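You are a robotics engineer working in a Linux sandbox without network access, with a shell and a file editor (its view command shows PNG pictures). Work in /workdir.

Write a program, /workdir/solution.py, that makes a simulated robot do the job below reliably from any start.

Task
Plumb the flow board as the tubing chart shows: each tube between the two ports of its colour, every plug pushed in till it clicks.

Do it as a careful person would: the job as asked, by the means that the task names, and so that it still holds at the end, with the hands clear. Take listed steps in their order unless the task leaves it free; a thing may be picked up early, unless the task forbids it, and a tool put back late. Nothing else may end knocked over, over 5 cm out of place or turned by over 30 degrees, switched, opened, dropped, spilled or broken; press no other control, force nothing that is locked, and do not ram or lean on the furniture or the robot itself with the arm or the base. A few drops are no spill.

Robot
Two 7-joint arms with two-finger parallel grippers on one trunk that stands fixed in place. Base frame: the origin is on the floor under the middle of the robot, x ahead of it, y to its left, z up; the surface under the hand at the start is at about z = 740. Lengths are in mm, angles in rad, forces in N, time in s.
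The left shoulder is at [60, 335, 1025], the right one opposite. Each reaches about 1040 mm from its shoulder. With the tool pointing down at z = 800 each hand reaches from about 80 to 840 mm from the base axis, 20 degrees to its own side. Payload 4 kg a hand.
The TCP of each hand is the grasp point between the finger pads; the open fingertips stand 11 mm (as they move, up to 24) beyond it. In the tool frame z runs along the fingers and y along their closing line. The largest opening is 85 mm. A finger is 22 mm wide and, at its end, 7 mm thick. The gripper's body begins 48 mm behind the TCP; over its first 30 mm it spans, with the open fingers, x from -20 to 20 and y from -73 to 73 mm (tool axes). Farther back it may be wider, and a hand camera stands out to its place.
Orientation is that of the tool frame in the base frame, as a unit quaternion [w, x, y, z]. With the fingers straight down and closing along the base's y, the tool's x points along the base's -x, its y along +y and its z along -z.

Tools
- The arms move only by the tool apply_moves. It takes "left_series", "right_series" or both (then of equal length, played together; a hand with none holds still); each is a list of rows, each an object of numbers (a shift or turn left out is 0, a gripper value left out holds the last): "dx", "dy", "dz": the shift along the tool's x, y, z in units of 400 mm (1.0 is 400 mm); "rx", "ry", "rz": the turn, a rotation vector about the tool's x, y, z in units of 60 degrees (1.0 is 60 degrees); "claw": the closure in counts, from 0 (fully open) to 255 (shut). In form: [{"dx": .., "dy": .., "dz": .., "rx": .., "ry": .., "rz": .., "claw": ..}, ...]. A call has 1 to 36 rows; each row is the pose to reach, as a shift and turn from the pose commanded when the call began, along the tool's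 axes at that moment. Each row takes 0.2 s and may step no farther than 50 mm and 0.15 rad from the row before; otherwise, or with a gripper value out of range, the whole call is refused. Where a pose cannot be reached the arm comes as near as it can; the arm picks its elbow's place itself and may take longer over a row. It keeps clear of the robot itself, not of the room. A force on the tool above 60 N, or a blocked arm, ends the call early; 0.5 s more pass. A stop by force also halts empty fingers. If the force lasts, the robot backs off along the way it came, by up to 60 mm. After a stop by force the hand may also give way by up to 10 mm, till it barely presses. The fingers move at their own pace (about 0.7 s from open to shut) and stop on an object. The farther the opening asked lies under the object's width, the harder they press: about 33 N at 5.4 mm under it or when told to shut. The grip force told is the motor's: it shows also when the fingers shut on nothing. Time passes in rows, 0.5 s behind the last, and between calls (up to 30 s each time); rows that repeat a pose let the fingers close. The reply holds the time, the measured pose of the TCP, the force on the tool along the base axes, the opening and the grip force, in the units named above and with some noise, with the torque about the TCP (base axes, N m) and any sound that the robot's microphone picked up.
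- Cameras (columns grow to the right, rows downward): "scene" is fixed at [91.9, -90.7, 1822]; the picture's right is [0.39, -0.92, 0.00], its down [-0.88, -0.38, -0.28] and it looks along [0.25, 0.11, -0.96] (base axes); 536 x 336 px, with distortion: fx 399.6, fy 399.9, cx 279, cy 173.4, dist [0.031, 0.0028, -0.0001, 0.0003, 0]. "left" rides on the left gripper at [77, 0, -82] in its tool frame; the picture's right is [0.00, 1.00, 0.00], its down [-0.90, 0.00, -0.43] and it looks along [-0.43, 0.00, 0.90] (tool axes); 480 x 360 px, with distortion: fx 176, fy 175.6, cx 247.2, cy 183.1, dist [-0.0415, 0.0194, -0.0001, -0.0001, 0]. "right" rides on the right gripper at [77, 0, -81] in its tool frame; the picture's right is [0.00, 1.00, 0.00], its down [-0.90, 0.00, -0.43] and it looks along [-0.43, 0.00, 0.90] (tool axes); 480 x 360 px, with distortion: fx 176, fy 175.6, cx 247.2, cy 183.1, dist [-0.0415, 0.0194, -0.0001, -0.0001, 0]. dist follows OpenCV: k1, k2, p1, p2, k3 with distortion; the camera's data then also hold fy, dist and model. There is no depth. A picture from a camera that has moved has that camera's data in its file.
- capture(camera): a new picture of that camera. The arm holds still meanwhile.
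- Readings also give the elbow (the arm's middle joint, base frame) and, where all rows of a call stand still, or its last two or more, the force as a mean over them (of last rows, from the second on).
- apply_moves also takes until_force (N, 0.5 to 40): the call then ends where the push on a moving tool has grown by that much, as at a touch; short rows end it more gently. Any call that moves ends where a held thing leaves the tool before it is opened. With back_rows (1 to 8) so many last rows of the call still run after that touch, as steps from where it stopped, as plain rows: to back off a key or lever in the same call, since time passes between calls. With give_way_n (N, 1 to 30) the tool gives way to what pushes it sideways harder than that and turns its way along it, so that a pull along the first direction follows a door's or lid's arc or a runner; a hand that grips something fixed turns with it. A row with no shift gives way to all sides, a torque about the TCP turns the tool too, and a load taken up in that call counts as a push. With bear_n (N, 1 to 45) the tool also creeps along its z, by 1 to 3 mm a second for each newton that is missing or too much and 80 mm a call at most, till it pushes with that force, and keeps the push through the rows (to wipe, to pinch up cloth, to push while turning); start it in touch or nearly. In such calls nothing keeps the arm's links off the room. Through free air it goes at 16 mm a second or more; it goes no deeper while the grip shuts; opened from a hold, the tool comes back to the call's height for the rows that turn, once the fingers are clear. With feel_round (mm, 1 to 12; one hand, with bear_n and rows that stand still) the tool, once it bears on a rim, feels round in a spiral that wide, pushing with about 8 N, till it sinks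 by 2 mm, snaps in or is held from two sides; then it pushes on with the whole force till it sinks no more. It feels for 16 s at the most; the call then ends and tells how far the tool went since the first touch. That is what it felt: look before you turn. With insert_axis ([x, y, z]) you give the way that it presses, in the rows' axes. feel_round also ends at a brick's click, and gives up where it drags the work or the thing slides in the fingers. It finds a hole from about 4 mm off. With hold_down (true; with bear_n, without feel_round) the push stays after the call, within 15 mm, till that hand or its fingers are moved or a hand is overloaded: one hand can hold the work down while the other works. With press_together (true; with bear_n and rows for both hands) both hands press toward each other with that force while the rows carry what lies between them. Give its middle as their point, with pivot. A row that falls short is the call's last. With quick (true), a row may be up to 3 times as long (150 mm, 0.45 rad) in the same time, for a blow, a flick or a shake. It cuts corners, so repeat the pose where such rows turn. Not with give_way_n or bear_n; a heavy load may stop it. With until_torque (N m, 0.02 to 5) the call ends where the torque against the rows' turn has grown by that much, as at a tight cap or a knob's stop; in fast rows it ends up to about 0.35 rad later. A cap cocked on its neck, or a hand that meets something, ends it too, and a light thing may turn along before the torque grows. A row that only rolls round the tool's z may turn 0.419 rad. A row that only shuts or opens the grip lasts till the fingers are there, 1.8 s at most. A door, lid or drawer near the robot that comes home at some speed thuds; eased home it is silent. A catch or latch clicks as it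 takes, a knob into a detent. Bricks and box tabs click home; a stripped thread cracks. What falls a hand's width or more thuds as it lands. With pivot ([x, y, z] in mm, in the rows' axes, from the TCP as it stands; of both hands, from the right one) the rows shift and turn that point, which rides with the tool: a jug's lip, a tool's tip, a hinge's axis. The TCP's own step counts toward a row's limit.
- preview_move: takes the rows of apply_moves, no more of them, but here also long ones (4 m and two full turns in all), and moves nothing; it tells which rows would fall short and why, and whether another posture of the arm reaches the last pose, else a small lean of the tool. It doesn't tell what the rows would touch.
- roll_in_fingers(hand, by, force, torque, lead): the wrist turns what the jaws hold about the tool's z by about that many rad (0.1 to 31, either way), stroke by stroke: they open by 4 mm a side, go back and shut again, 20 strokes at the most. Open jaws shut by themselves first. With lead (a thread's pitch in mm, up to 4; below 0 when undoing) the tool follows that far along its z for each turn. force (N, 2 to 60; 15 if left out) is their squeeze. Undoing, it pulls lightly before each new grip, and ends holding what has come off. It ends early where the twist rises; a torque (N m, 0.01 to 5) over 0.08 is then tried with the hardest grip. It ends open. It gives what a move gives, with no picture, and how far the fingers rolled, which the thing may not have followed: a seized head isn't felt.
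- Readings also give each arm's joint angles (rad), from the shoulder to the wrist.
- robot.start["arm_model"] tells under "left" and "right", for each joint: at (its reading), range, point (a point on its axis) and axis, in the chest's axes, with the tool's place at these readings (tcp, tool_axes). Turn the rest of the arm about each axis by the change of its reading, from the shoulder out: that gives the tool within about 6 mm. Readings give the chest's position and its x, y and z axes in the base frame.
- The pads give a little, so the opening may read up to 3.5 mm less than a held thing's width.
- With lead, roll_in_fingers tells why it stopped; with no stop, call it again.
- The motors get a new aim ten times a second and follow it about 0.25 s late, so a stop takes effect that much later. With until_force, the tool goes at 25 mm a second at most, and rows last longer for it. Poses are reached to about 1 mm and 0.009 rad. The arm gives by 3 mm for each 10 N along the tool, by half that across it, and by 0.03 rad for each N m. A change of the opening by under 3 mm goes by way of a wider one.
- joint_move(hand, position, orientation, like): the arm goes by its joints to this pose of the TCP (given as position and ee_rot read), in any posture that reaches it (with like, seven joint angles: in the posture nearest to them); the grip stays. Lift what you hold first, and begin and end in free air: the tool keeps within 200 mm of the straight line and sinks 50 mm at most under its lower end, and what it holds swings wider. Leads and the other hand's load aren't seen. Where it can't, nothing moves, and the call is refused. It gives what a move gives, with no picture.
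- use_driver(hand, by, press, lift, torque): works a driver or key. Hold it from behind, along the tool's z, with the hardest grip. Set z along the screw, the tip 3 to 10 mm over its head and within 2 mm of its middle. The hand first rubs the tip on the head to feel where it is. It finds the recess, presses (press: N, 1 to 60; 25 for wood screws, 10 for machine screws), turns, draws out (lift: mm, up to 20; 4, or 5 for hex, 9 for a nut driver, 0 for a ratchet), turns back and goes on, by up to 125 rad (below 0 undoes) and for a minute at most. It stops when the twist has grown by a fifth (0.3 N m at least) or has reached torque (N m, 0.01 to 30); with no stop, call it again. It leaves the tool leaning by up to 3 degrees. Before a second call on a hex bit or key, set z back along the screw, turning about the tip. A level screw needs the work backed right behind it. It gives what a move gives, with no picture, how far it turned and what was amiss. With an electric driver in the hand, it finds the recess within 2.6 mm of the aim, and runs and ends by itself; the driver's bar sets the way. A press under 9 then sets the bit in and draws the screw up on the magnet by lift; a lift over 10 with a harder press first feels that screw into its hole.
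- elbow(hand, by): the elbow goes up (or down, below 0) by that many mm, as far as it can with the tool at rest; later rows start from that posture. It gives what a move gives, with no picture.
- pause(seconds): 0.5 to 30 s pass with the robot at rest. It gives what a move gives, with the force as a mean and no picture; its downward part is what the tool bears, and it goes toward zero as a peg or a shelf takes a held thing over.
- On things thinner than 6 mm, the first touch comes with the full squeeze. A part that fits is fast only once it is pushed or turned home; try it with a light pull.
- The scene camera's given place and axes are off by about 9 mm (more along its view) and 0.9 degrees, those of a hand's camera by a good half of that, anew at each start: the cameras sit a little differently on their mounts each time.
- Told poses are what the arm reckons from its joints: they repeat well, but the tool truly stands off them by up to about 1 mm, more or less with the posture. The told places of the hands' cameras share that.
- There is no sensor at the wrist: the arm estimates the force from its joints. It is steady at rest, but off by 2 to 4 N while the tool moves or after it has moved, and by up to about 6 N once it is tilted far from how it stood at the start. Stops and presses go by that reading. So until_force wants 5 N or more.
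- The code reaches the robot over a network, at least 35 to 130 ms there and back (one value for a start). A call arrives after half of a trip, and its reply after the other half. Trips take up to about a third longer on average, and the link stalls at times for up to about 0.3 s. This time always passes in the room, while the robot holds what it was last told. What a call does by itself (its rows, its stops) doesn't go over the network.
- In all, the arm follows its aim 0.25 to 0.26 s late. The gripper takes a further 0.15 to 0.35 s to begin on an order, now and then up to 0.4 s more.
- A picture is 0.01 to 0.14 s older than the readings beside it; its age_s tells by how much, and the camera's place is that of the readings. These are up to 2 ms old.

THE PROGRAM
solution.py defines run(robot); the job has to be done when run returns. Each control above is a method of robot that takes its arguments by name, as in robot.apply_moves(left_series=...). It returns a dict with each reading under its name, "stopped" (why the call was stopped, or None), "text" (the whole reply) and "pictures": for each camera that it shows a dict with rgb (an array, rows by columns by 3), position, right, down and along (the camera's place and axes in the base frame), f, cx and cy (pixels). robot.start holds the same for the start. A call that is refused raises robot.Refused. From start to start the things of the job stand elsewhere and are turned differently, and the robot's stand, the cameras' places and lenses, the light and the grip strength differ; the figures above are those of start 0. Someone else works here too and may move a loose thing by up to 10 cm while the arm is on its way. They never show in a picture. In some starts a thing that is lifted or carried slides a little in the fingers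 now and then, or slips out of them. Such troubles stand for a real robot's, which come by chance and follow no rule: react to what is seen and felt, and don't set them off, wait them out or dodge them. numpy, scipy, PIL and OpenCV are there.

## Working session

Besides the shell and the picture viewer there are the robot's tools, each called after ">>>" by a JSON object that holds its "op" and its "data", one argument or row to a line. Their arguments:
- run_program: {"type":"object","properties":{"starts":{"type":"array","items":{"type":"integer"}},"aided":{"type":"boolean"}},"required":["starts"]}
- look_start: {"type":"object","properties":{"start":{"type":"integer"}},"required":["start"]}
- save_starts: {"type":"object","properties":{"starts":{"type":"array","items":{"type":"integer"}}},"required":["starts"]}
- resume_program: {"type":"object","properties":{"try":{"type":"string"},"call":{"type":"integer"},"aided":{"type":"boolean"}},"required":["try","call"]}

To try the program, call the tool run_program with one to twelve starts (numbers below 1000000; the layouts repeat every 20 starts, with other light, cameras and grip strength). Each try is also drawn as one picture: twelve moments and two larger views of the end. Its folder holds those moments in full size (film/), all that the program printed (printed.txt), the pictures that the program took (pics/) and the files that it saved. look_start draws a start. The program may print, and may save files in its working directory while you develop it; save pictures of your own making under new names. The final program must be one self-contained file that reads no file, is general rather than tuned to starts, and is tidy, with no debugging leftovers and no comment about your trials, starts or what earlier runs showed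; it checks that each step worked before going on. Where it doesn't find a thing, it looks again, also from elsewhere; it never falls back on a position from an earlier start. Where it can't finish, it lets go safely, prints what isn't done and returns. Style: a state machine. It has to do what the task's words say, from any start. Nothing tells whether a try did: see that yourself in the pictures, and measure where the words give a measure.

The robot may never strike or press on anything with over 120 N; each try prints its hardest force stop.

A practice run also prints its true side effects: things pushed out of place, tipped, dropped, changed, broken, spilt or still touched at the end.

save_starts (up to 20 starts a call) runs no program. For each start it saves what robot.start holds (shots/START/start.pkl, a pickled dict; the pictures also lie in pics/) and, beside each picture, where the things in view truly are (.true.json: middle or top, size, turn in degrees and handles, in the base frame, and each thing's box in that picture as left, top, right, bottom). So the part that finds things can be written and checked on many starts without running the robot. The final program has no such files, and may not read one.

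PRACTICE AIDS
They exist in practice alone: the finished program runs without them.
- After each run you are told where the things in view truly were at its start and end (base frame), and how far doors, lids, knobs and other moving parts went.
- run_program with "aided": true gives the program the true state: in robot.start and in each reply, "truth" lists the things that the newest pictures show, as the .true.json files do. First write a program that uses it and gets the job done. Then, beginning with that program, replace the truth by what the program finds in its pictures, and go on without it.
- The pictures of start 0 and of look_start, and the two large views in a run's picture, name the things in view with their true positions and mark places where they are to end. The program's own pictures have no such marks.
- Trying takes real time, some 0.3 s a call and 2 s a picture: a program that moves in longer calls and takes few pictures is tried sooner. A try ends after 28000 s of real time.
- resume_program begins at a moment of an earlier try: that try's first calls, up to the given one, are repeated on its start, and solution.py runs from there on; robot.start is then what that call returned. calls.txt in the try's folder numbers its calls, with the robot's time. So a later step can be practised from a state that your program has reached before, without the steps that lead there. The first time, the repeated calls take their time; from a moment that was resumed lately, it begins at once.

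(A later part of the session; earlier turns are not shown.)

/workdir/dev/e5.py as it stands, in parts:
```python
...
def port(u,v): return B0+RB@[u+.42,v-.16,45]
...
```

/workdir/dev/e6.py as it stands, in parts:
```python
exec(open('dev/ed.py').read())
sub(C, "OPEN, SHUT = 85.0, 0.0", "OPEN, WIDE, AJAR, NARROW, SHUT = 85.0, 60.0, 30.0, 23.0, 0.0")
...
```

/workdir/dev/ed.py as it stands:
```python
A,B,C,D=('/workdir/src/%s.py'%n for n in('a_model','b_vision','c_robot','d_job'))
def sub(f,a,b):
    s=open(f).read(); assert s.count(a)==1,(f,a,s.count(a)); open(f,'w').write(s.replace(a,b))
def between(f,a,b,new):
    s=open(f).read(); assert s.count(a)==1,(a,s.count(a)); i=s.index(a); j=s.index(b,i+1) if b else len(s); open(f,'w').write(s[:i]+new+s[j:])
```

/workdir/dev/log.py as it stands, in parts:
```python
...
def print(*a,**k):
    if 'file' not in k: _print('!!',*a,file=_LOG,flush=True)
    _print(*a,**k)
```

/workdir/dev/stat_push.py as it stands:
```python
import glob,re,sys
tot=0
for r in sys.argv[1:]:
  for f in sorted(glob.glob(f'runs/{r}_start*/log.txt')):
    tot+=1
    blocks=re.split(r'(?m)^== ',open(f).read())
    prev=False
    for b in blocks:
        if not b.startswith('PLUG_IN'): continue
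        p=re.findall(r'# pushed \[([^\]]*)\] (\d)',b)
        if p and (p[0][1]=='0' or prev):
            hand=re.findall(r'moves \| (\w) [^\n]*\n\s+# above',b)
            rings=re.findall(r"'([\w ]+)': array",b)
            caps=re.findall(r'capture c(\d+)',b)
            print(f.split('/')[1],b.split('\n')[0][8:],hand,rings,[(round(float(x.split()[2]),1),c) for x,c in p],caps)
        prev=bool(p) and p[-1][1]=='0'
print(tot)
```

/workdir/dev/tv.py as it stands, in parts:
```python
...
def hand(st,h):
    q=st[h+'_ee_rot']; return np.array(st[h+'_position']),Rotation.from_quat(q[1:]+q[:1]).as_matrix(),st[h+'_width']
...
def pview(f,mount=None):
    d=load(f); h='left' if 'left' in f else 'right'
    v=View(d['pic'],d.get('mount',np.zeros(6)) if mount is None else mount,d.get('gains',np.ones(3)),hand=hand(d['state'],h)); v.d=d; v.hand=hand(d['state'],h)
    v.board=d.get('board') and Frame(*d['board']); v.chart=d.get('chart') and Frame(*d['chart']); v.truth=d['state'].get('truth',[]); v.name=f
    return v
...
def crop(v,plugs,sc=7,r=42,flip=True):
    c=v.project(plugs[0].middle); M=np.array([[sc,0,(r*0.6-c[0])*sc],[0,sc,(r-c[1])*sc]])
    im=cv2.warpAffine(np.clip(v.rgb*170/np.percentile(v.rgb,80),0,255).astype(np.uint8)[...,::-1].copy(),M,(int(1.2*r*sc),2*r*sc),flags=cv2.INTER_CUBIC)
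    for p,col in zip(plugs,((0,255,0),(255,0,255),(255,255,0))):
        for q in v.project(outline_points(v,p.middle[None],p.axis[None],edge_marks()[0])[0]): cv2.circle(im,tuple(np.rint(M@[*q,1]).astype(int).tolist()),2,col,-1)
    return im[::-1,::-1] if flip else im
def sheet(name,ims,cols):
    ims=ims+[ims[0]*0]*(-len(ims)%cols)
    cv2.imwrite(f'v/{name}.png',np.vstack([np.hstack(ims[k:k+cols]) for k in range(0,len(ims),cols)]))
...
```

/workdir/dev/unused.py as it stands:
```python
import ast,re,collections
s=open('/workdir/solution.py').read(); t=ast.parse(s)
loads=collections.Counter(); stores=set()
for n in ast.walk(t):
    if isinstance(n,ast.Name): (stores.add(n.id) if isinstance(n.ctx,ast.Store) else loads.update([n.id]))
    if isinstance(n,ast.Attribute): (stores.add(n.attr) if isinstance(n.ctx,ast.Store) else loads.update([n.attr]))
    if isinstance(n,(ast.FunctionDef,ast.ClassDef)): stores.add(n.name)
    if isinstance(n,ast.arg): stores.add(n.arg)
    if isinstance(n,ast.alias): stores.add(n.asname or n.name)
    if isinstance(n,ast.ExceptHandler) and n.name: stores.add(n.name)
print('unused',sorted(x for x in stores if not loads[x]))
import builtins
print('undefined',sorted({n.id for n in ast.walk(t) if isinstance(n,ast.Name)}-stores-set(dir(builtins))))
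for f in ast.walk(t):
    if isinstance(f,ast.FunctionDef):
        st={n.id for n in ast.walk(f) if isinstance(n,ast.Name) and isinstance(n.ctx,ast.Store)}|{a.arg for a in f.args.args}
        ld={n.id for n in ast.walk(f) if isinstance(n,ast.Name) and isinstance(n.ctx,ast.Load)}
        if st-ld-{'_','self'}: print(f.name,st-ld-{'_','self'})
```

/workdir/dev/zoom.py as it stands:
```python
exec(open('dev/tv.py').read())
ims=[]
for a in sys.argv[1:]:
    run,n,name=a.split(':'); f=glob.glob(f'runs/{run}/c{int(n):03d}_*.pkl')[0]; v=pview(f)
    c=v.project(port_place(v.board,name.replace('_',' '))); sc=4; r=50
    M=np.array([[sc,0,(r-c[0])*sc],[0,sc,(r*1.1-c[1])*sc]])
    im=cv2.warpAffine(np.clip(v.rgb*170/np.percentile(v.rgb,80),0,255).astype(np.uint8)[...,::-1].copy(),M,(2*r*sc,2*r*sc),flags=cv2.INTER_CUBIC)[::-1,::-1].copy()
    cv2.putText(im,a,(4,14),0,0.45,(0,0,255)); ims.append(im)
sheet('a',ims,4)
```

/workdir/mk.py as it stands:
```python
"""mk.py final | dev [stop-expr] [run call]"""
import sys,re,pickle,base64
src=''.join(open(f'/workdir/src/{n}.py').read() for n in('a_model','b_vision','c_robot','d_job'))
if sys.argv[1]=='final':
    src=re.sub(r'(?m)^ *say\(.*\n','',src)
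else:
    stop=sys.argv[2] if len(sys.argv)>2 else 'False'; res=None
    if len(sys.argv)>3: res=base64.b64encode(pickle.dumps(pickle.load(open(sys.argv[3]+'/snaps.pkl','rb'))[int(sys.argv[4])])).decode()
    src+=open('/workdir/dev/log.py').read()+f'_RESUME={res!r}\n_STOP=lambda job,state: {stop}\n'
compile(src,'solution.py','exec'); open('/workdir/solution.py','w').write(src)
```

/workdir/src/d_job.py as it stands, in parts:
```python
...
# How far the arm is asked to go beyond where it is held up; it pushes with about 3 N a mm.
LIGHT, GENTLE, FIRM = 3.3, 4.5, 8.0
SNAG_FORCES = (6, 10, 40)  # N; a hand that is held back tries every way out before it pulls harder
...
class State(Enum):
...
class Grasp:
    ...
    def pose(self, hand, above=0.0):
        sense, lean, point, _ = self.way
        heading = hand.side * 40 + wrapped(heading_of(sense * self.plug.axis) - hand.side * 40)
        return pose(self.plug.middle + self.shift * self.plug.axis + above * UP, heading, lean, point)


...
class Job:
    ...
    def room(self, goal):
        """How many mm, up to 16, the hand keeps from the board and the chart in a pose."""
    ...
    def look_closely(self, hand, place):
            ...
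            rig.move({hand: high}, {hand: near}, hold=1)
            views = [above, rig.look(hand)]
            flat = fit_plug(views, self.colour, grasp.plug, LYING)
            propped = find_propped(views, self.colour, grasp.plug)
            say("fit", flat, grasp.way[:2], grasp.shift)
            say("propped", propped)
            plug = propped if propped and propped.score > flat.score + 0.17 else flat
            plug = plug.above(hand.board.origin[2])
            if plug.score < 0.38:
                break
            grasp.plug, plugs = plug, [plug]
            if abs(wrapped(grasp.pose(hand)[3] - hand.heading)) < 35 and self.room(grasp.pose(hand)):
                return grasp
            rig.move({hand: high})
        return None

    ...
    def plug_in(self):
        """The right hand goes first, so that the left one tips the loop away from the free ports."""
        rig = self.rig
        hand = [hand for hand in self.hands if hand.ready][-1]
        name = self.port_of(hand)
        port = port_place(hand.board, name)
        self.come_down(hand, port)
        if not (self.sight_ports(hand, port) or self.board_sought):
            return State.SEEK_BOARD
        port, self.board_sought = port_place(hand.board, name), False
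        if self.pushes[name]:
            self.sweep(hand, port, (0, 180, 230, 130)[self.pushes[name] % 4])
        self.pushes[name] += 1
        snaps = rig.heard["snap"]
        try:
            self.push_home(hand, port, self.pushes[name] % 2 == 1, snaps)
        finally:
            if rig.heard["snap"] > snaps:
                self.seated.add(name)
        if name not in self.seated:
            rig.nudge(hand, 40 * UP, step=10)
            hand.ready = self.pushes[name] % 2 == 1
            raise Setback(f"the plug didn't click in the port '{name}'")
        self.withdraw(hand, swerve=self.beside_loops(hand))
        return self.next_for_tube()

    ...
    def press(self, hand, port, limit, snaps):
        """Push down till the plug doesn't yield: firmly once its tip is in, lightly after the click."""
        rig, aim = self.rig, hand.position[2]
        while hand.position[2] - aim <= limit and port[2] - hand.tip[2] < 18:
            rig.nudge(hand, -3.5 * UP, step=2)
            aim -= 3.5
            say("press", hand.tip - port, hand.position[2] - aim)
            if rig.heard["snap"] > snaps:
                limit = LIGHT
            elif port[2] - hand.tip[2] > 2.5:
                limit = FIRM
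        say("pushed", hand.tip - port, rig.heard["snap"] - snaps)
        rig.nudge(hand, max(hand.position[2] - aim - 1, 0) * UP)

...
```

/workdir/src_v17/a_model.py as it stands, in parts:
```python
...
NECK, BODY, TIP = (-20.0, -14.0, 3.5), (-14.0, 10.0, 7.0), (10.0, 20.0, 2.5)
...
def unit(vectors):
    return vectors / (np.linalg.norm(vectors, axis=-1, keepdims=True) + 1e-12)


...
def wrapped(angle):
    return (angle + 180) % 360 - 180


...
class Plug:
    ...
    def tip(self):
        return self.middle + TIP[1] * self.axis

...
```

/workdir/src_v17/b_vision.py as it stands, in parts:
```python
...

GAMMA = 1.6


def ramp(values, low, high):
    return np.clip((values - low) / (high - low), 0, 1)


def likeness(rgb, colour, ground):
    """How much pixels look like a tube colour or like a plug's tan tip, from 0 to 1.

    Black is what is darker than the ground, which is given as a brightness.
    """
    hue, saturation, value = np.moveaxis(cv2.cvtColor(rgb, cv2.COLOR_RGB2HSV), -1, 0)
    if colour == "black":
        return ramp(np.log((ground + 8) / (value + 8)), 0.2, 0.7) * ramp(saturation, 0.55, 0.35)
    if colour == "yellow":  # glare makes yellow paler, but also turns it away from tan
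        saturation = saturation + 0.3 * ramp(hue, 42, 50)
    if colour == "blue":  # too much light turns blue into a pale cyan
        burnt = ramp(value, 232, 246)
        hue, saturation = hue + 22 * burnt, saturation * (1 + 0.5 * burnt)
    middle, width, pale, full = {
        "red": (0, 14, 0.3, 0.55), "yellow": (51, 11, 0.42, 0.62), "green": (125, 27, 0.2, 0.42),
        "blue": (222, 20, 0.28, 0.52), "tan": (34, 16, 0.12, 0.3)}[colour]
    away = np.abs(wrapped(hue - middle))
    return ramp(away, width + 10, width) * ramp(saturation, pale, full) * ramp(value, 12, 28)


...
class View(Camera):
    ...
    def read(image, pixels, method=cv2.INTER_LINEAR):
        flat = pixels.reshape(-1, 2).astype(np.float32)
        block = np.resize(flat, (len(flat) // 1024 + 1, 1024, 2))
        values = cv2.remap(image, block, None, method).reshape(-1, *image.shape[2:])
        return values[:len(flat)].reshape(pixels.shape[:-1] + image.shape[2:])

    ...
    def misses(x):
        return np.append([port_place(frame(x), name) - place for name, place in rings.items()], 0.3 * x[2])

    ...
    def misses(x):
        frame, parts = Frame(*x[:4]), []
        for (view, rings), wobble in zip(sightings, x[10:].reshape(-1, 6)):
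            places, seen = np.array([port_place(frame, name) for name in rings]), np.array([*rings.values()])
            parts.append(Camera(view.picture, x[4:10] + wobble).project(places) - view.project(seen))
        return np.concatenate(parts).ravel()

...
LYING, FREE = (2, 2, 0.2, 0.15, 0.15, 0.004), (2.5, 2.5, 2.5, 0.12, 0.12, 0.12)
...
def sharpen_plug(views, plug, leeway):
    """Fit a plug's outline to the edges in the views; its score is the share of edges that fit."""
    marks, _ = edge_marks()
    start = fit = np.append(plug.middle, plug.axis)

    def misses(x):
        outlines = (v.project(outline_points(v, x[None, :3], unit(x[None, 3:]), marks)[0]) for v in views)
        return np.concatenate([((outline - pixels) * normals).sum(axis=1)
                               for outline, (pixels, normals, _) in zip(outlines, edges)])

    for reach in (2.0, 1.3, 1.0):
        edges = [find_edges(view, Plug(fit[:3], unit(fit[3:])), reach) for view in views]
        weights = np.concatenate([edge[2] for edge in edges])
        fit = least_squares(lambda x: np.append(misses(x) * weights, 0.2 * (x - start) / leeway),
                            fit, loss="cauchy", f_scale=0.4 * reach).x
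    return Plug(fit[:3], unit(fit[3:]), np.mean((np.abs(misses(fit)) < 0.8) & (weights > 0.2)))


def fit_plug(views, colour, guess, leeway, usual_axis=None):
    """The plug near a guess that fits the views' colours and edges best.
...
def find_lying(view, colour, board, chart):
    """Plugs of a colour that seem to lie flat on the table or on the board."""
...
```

```bash
cd /workdir && python dev/stat_push.py 086 | grep -v -E "\[\((-[01]|[012])\.[0-9], '0'\), \(-[0-9.]+, '1'\)\]"; grep -E "noosed|snag" runs/086*/log.txt; grep -A22 "== PLUG_IN green" runs/086_start861/log.txt | grep -E "#|==" | head -24
```

```text
086_start852 yellow after call 252 ['R'] ['pump', 'injector 1'] [(-5.7, '0'), (-11.0, '1')] ['255', '264']
086_start852 red after call 310 ['R', 'R'] ['injector 1'] [(-8.6, '0'), (-8.6, '0'), (-12.0, '1')] ['315', '325', '337']
086_start853 red after call 323 ['R'] ['pump', 'injector 1'] [(-5.3, '0'), (-10.3, '0')] ['327', '336']
086_start853 red after call 343 ['R'] ['pump'] [(-8.4, '0'), (-11.6, '0')] ['346', '357']
086_start853 red after call 380 ['R'] ['pump', 'injector 1'] [(-9.7, '1')] ['384']
086_start856 black after call 77 ['L', 'L'] ['injector 4', 'cell in', 'waste'] [(-7.4, '0'), (-7.0, '0'), (-11.4, '0')] ['079', '089', '101']
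086_start856 black after call 112 ['L'] ['injector 4', 'cell in', 'waste'] [(-7.1, '0'), (-11.2, '0')] ['114', '125']
086_start856 black after call 160 ['R'] ['cell in', 'cell out'] [(-10.2, '1')] ['163']
086_start859 black after call 78 ['L'] ['injector 4', 'cell in', 'waste'] [(-2.0, '0'), (-11.4, '1')] ['080', '087']
086_start861 black after call 92 ['L'] ['injector 4', 'cell in', 'waste'] [(-5.1, '0'), (-11.6, '0')] ['094', '103']
086_start861 black after call 114 ['L'] ['injector 4', 'cell in', 'waste'] [(-11.5, '0'), (-12.0, '0')] ['116', '128']
086_start861 black after call 169 ['R'] ['cell in', 'cell out'] [(-10.0, '1')] ['172']
12
== PLUG_IN green after call 226
   # rings {'cell in': array([0.01, 0.41, 0.  ])}
   # above [ 0.16 -0.31  2.24]
   # press [-0.41  0.86 -0.11] 1.1000000000000227
   # press [-0.11  0.56 -2.61] 2.1000000000000227
   # press [-0.22  0.76 -4.39] 3.800000000000068
   # press [-0.22  0.96 -7.79] 3.900000000000091
   # pushed [-0.22  0.96 -7.79] 1
== PLUG_IN green after call 239
   # rings {'cell in': array([0.21, 0.42, 0.  ])}
   # above [0.12 0.52 2.89]
   # press [ 0.32  0.82 -0.61] 0.0
   # press [ 1.06 -0.18 -2.94] 1.099999999999909
   # press [ 1.23 -0.06 -5.13] 2.3999999999999773
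   # press [ 1.15 -0.22 -6.59] 4.399999999999977
   # press [  1.14  -0.31 -10.05] 4.399999999999977
   # pushed [  1.14  -0.31 -10.05] 1
== CHOOSE_TUBE green after call 252
```

```bash
cd /workdir && python dev/zoom.py 086_start856:79:waste 086_start856:89:waste 086_start856:101:waste 086_start856:114:waste 086_start861:94:waste 086_start861:103:waste 086_start852:325:injector_1 086_start852:337:injector_1 086_start853:327:injector_1 086_start853:336:injector_1 086_start853:357:injector_1 && python -c "
import cv2; im=cv2.imread('v/a.png'); cv2.imwrite('v/a.png',cv2.resize(im,None,fx=.8,fy=.8,interpolation=cv2.INTER_AREA))"; for s in 856 861; do grep -E "^==|# (fit|held|propped|above|hanging)|!!" runs/086_start$s/log.txt | cut -c1-200| sed -n 5,22p; done; grep -h "# pushed.* 1$" runs/08[26]*/log.txt | awk '{print $(NF-1)}' | tr -d ']' | sort -n | tail -30 | tr '\n' ' '
```

```text
== PICK_UP black after call 35
   # fit Plug(middle=array([386.35, 174.85, 746.68]), axis=array([-0.83,  0.56,  0.  ]), score=np.float64(0.7163144466104132)) (1, -48) 0
   # propped Plug(middle=array([386.24, 174.83, 746.44]), axis=array([-0.83,  0.56,  0.01]), score=np.float64(0.7381978568830168))
   # held Plug(middle=array([-1.96, -0.  , 25.59]), axis=array([0.67, 0.  , 0.74]), score=0.0) True
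== CATCH black after call 49
   # hanging Plug(middle=array([431.68,  35.16, 949.54]), axis=array([ 0.01,  0.13, -0.99]), score=np.float64(0.7316614570303392)) [430.  50. 975.]
   # held Plug(middle=array([ 4.15,  0.  , 18.97]), axis=array([ 0.65, -0.  ,  0.76]), score=0.0) True
== PLUG_IN black after call 63
   # above [-0.17 -0.01  2.47]
== PLUG_IN black after call 77
   # above [-0.49  0.48  3.18]
   # above [-0.11 -0.27  2.73]
!! plug_in (black): the plug didn't click in the port 'waste'
== RECOVER black after call 108
== PLUG_IN black after call 112
   # above [0.67 0.07 2.3 ]
!! plug_in (black): the plug didn't click in the port 'waste'
== RECOVER black after call 132
== PICK_UP black after call 35
   # fit Plug(middle=array([412.06, 214.21, 747.54]), axis=array([-1.  ,  0.02,  0.01]), score=np.float64(0.8147413580651636)) (-1, 0) 0
   # propped Plug(middle=array([412.35, 214.22, 747.69]), axis=array([-1.  ,  0.02,  0.01]), score=np.float64(0.7962535306326904))
   # held Plug(middle=array([-2.14, -0.  , 18.86]), axis=array([-1.  ,  0.  , -0.01]), score=0.0) False
== CATCH black after call 49
   # hanging Plug(middle=array([413.74,  49.54, 968.36]), axis=array([ 0.03,  0.12, -0.99]), score=np.float64(0.7771280960450342)) [410.58  50.   975.  ]
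   # held Plug(middle=array([ 4.75,  0.  , 19.05]), axis=array([ 0.66, -0.  ,  0.75]), score=0.0) True
== SWAP black after call 61
== CATCH black after call 65
   # hanging Plug(middle=array([380.  , -55.5 , 983.43]), axis=array([ 0.31,  0.33, -0.89]), score=np.float64(0.3829050972957948)) [410.58 -50.   975.  ]
   # held Plug(middle=array([ 4.06,  0.  , 19.11]), axis=array([ 0.8 , -0.  ,  0.61]), score=0.0) True
== PLUG_IN black after call 78
   # above [ 0.6  -0.03  3.  ]
== PLUG_IN black after call 92
   # above [0.15 0.23 3.03]
!! plug_in (black): the plug didn't click in the port 'waste'
== RECOVER black after call 110
== PLUG_IN black after call 114
-7.37 -7.22 -7.16 -6.32                           
```

View /workdir/v/a.png

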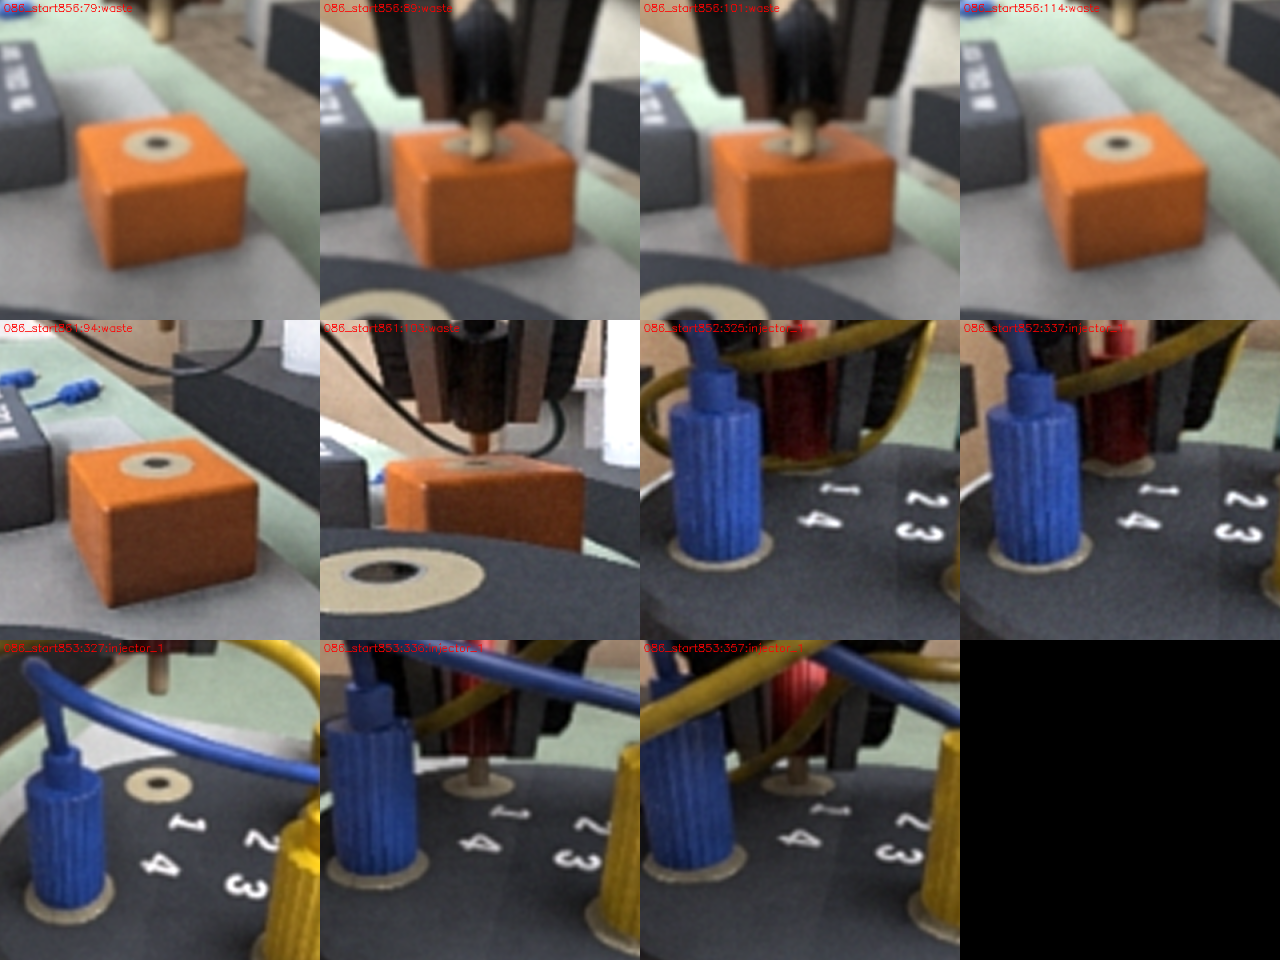

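```bash
cd /workdir && cat > /tmp/e.py <<'E'
exec(open('dev/ed.py').read())
sub(D,'''            if plug.score < 0.38:
                break
            grasp.plug, plugs = plug, [plug]
            if abs(wrapped(grasp.pose(hand)[3] - hand.heading)) < 35 and self.room(grasp.pose(hand)):
''','''            needed = np.interp(self.setbacks[self.colour, State.PICK_UP], (0, 3), (0.38, 0.28))
            grasp.plug, plugs = plug, [plug] if plug.score >= needed else []
            if plugs and abs(wrapped(grasp.pose(hand)[3] - hand.heading)) < 35 and self.room(grasp.pose(hand)):
''')
sub(D,'LIGHT, GENTLE, FIRM = 3.3, 4.5, 8.0','LIGHT, GENTLE, MEDIUM, FIRM = 3.3, 4.5, 5.5, 8.0')
sub(D,'''            if rig.heard["snap"] > snaps:
                limit = LIGHT
            elif port[2] - hand.tip[2] > 2.5:
''','''            depth = port[2] - hand.tip[2]
            if rig.heard["snap"] > snaps:
                limit = LIGHT if depth > 9 else MEDIUM
            elif depth > 2.5:
''')
sub(D,'firmly once its tip is in, lightly after the click.','firmly once its tip is in, lightly once it has clicked home.')
sub(B,'''    if colour == "blue":  # too much light turns blue into a pale cyan
        burnt = ramp(value, 232, 246)
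        hue, saturation = hue + 22 * burnt, saturation * (1 + 0.5 * burnt)
''','''    if colour in ("red", "blue"):  # too much light makes them paler, and turns blue into cyan
        burnt = ramp(value, 232, 246)
        hue, saturation = hue + 22 * burnt * (colour == "blue"), saturation * (1 + 0.5 * burnt)
''')
E
python /tmp/e.py; cat > /tmp/s.py <<'E'
exec(open('dev/tv.py').read())
ims=[]
for n in ('296','298','304','329'):
    v=pview(f'runs/086_start820/c{n}_right.pkl')
    ps=find_lying(v,'red',v.board,v.chart)[:3]
    print(n,[(p.middle.round(),p.axis.round(2),round(p.score,2)) for p in ps])
v2=pview('runs/086_start820/c333_right.pkl')
for p in ps[:2]:
    f=fit_plug([v,v2],'red',p,LYING); print(f); ims+=[crop(v,[f]),crop(v2,[f])]
sheet('a',ims,4)
E
python /tmp/s.py
```

```text
296 [(array([ 371., -214.,  747.]), array([-0.77,  0.63, -0.  ]), np.float64(0.11))]
298 [(array([ 371., -213.,  747.]), array([-0.83,  0.56, -0.  ]), np.float64(0.35)), (array([ 344., -242.,  746.]), array([-0.57,  0.82,  0.01]), np.float64(0.32))]
304 [(array([ 371., -214.,  747.]), array([-0.83,  0.56, -0.  ]), np.float64(0.43)), (array([ 345., -252.,  747.]), array([ 0.59, -0.81,  0.  ]), np.float64(0.06))]
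329 [(array([ 374., -216.,  747.]), array([ 0.85, -0.52, -0.  ]), np.float64(0.45)), (array([280., -41., 792.]), array([ 1.  , -0.04,  0.  ]), np.float64(0.21)), (array([ 344., -253.,  746.]), array([ 0.46, -0.89, -0.  ]), np.float64(0.08))]
Plug(middle=array([ 373.67, -215.67,  746.13]), axis=array([ 0.85, -0.53, -0.01]), score=np.float64(0.42579271169612787))
Plug(middle=array([279.91, -41.2 , 792.45]), axis=array([ 1.  , -0.09, -0.  ]), score=np.float64(0.10983466808425592))
```

View /workdir/v/a.png

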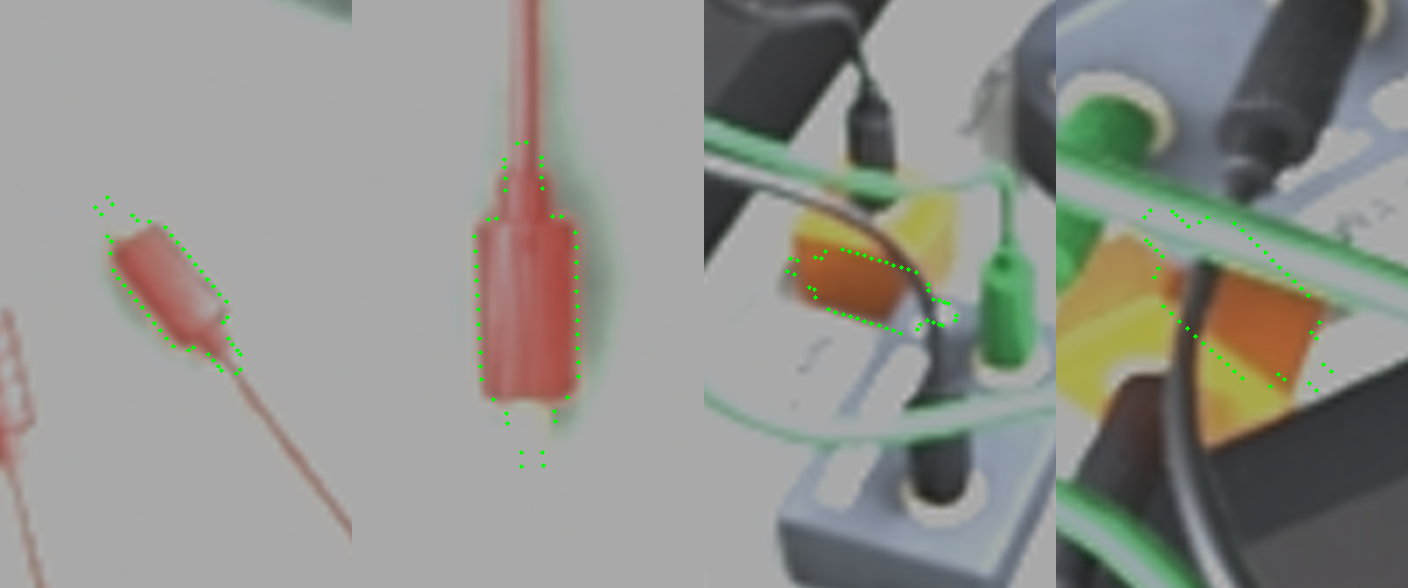

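```bash
cd /workdir && cat > /tmp/e.py <<'E'
exec(open('dev/ed.py').read())
sub(B,'''    return Plug(fit[:3], unit(fit[3:]), np.mean((np.abs(misses(fit)) < 0.8) & (weights > 0.2)))
''','''    fitting = (np.abs(misses(fit)) < 0.8) & (weights > 0.2)
    # Where the picture is burnt out, the pale tip has no edges.
    excused = [(marks[:, 0] > TIP[0]) & (view.read(view.rgb, edge[0]).min(axis=1) > BURNT[0])
               for view, edge in zip(views, edges)]
    return Plug(fit[:3], unit(fit[3:]), np.mean(fitting | np.concatenate(excused)))
''')
sub(B,'ramp(value, 232, 246)','ramp(value, *BURNT)')
sub(B,'GAMMA = 1.6\n','GAMMA = 1.6\nBURNT = (232, 246)  # pixel values at which a camera gets to the end of its range\n')
E
python /tmp/e.py; python /tmp/s.py;  cat > /tmp/s2.py <<'E'
exec(open('dev/tv.py').read())
for n in ('148','153','159','162','168'):
  v=pview(f'runs/082_start820/c{n}_right.pkl')
  for c in ('blue','red','yellow'):
    print(n,c,[(p.middle.round().tolist(),p.axis[:2].round(2).tolist(),float(round(p.score,2))) for p in find_lying(v,c,v.board,v.chart)[:3]])
E
python /tmp/s2.py
```

```text
296 [(array([ 371., -214.,  747.]), array([-0.77,  0.63, -0.  ]), np.float64(0.21))]
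298 [(array([ 371., -213.,  747.]), array([-0.83,  0.56, -0.  ]), np.float64(0.57)), (array([ 344., -242.,  746.]), array([-0.57,  0.82,  0.01]), np.float64(0.53))]
304 [(array([ 371., -214.,  747.]), array([-0.83,  0.56, -0.  ]), np.float64(0.61)), (array([ 340., -245.,  747.]), array([-0.51,  0.86,  0.  ]), np.float64(0.18))]
329 [(array([ 370., -213.,  746.]), array([-0.83,  0.55, -0.  ]), np.float64(0.68)), (array([280., -41., 792.]), array([ 1.  , -0.04,  0.  ]), np.float64(0.21)), (array([ 344., -253.,  746.]), array([ 0.46, -0.89, -0.  ]), np.float64(0.2))]
Plug(middle=array([ 370.11, -213.55,  745.99]), axis=array([-0.85,  0.53, -0.  ]), score=np.float64(0.7651569653004583))
Plug(middle=array([279.91, -41.2 , 792.45]), axis=array([ 1.  , -0.09, -0.  ]), score=np.float64(0.11386496499577739))
148 blue [([344.0, -321.0, 748.0], [-0.93, -0.38], 0.58), ([370.0, -378.0, 747.0], [-0.89, -0.46], 0.5), ([349.0, 159.0, 793.0], [-0.96, 0.29], 0.3)]
148 red [([359.0, -201.0, 748.0], [-0.94, 0.33], 0.36), ([364.0, -246.0, 747.0], [-0.87, 0.49], 0.22)]
148 yellow [([545.0, -369.0, 748.0], [0.21, -0.98], 0.79), ([483.0, -61.0, 748.0], [-0.19, 0.98], 0.77), ([245.0, 8.0, 747.0], [0.87, -0.49], 0.31)]
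153 blue [([368.0, -378.0, 747.0], [-0.9, -0.44], 0.71), ([344.0, -321.0, 747.0], [-0.94, -0.34], 0.6)]
153 red [([364.0, -246.0, 747.0], [-0.85, 0.53], 0.58), ([359.0, -202.0, 747.0], [-0.94, 0.35], 0.5)]
153 yellow [([541.0, -371.0, 747.0], [0.09, -1.0], 0.64), ([538.0, -353.0, 747.0], [-0.19, 0.98], 0.11), ([534.0, -331.0, 748.0], [0.22, -0.98], 0.02)]
159 blue [([369.0, -379.0, 747.0], [-0.9, -0.44], 0.72), ([345.0, -321.0, 747.0], [-0.94, -0.34], 0.6)]
159 red [([364.0, -246.0, 748.0], [-0.84, 0.54], 0.58), ([358.0, -202.0, 747.0], [-0.95, 0.32], 0.57)]
159 yellow [([540.0, -371.0, 747.0], [0.08, -1.0], 0.71), ([535.0, -331.0, 748.0], [0.26, -0.96], 0.02)]
162 blue [([369.0, -379.0, 747.0], [-0.89, -0.45], 0.85), ([344.0, -321.0, 747.0], [-0.93, -0.36], 0.81)]
162 red [([359.0, -202.0, 747.0], [-0.95, 0.32], 0.64), ([364.0, -246.0, 747.0], [-0.85, 0.53], 0.62)]
162 yellow [([545.0, -370.0, 748.0], [0.24, -0.97], 0.52), ([545.0, -353.0, 748.0], [0.28, 0.96], 0.17), ([536.0, -337.0, 748.0], [-0.33, 0.94], 0.09)]
168 blue [([368.0, -378.0, 747.0], [-0.9, -0.44], 0.82), ([344.0, -321.0, 746.0], [-0.93, -0.36], 0.74)]
168 red [([358.0, -201.0, 747.0], [-0.95, 0.32], 0.63), ([363.0, -246.0, 747.0], [-0.86, 0.51], 0.59)]
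168 yellow [([541.0, -370.0, 747.0], [0.08, -1.0], 0.56), ([536.0, -336.0, 748.0], [-0.35, 0.94], 0.04), ([527.0, -297.0, 748.0], [-0.17, 0.99], 0.02)]
```

```bash
cd /workdir && python mk.py final && cp solution.py final_v18.py && rm -rf src_v18 && cp -r src src_v18 && python dev/unused.py; awk 'length>120' solution.py; wc -l solution.py; python -c "import solution"
```

```text
unused ['_', 'catch', 'check', 'choose_tube', 'find_board', 'finish', 'pick_up', 'plug_in', 'press_again', 'put_down', 'recover', 'run', 'seek_board', 'swap', 'unplug']
undefined []
1530 solution.py
```

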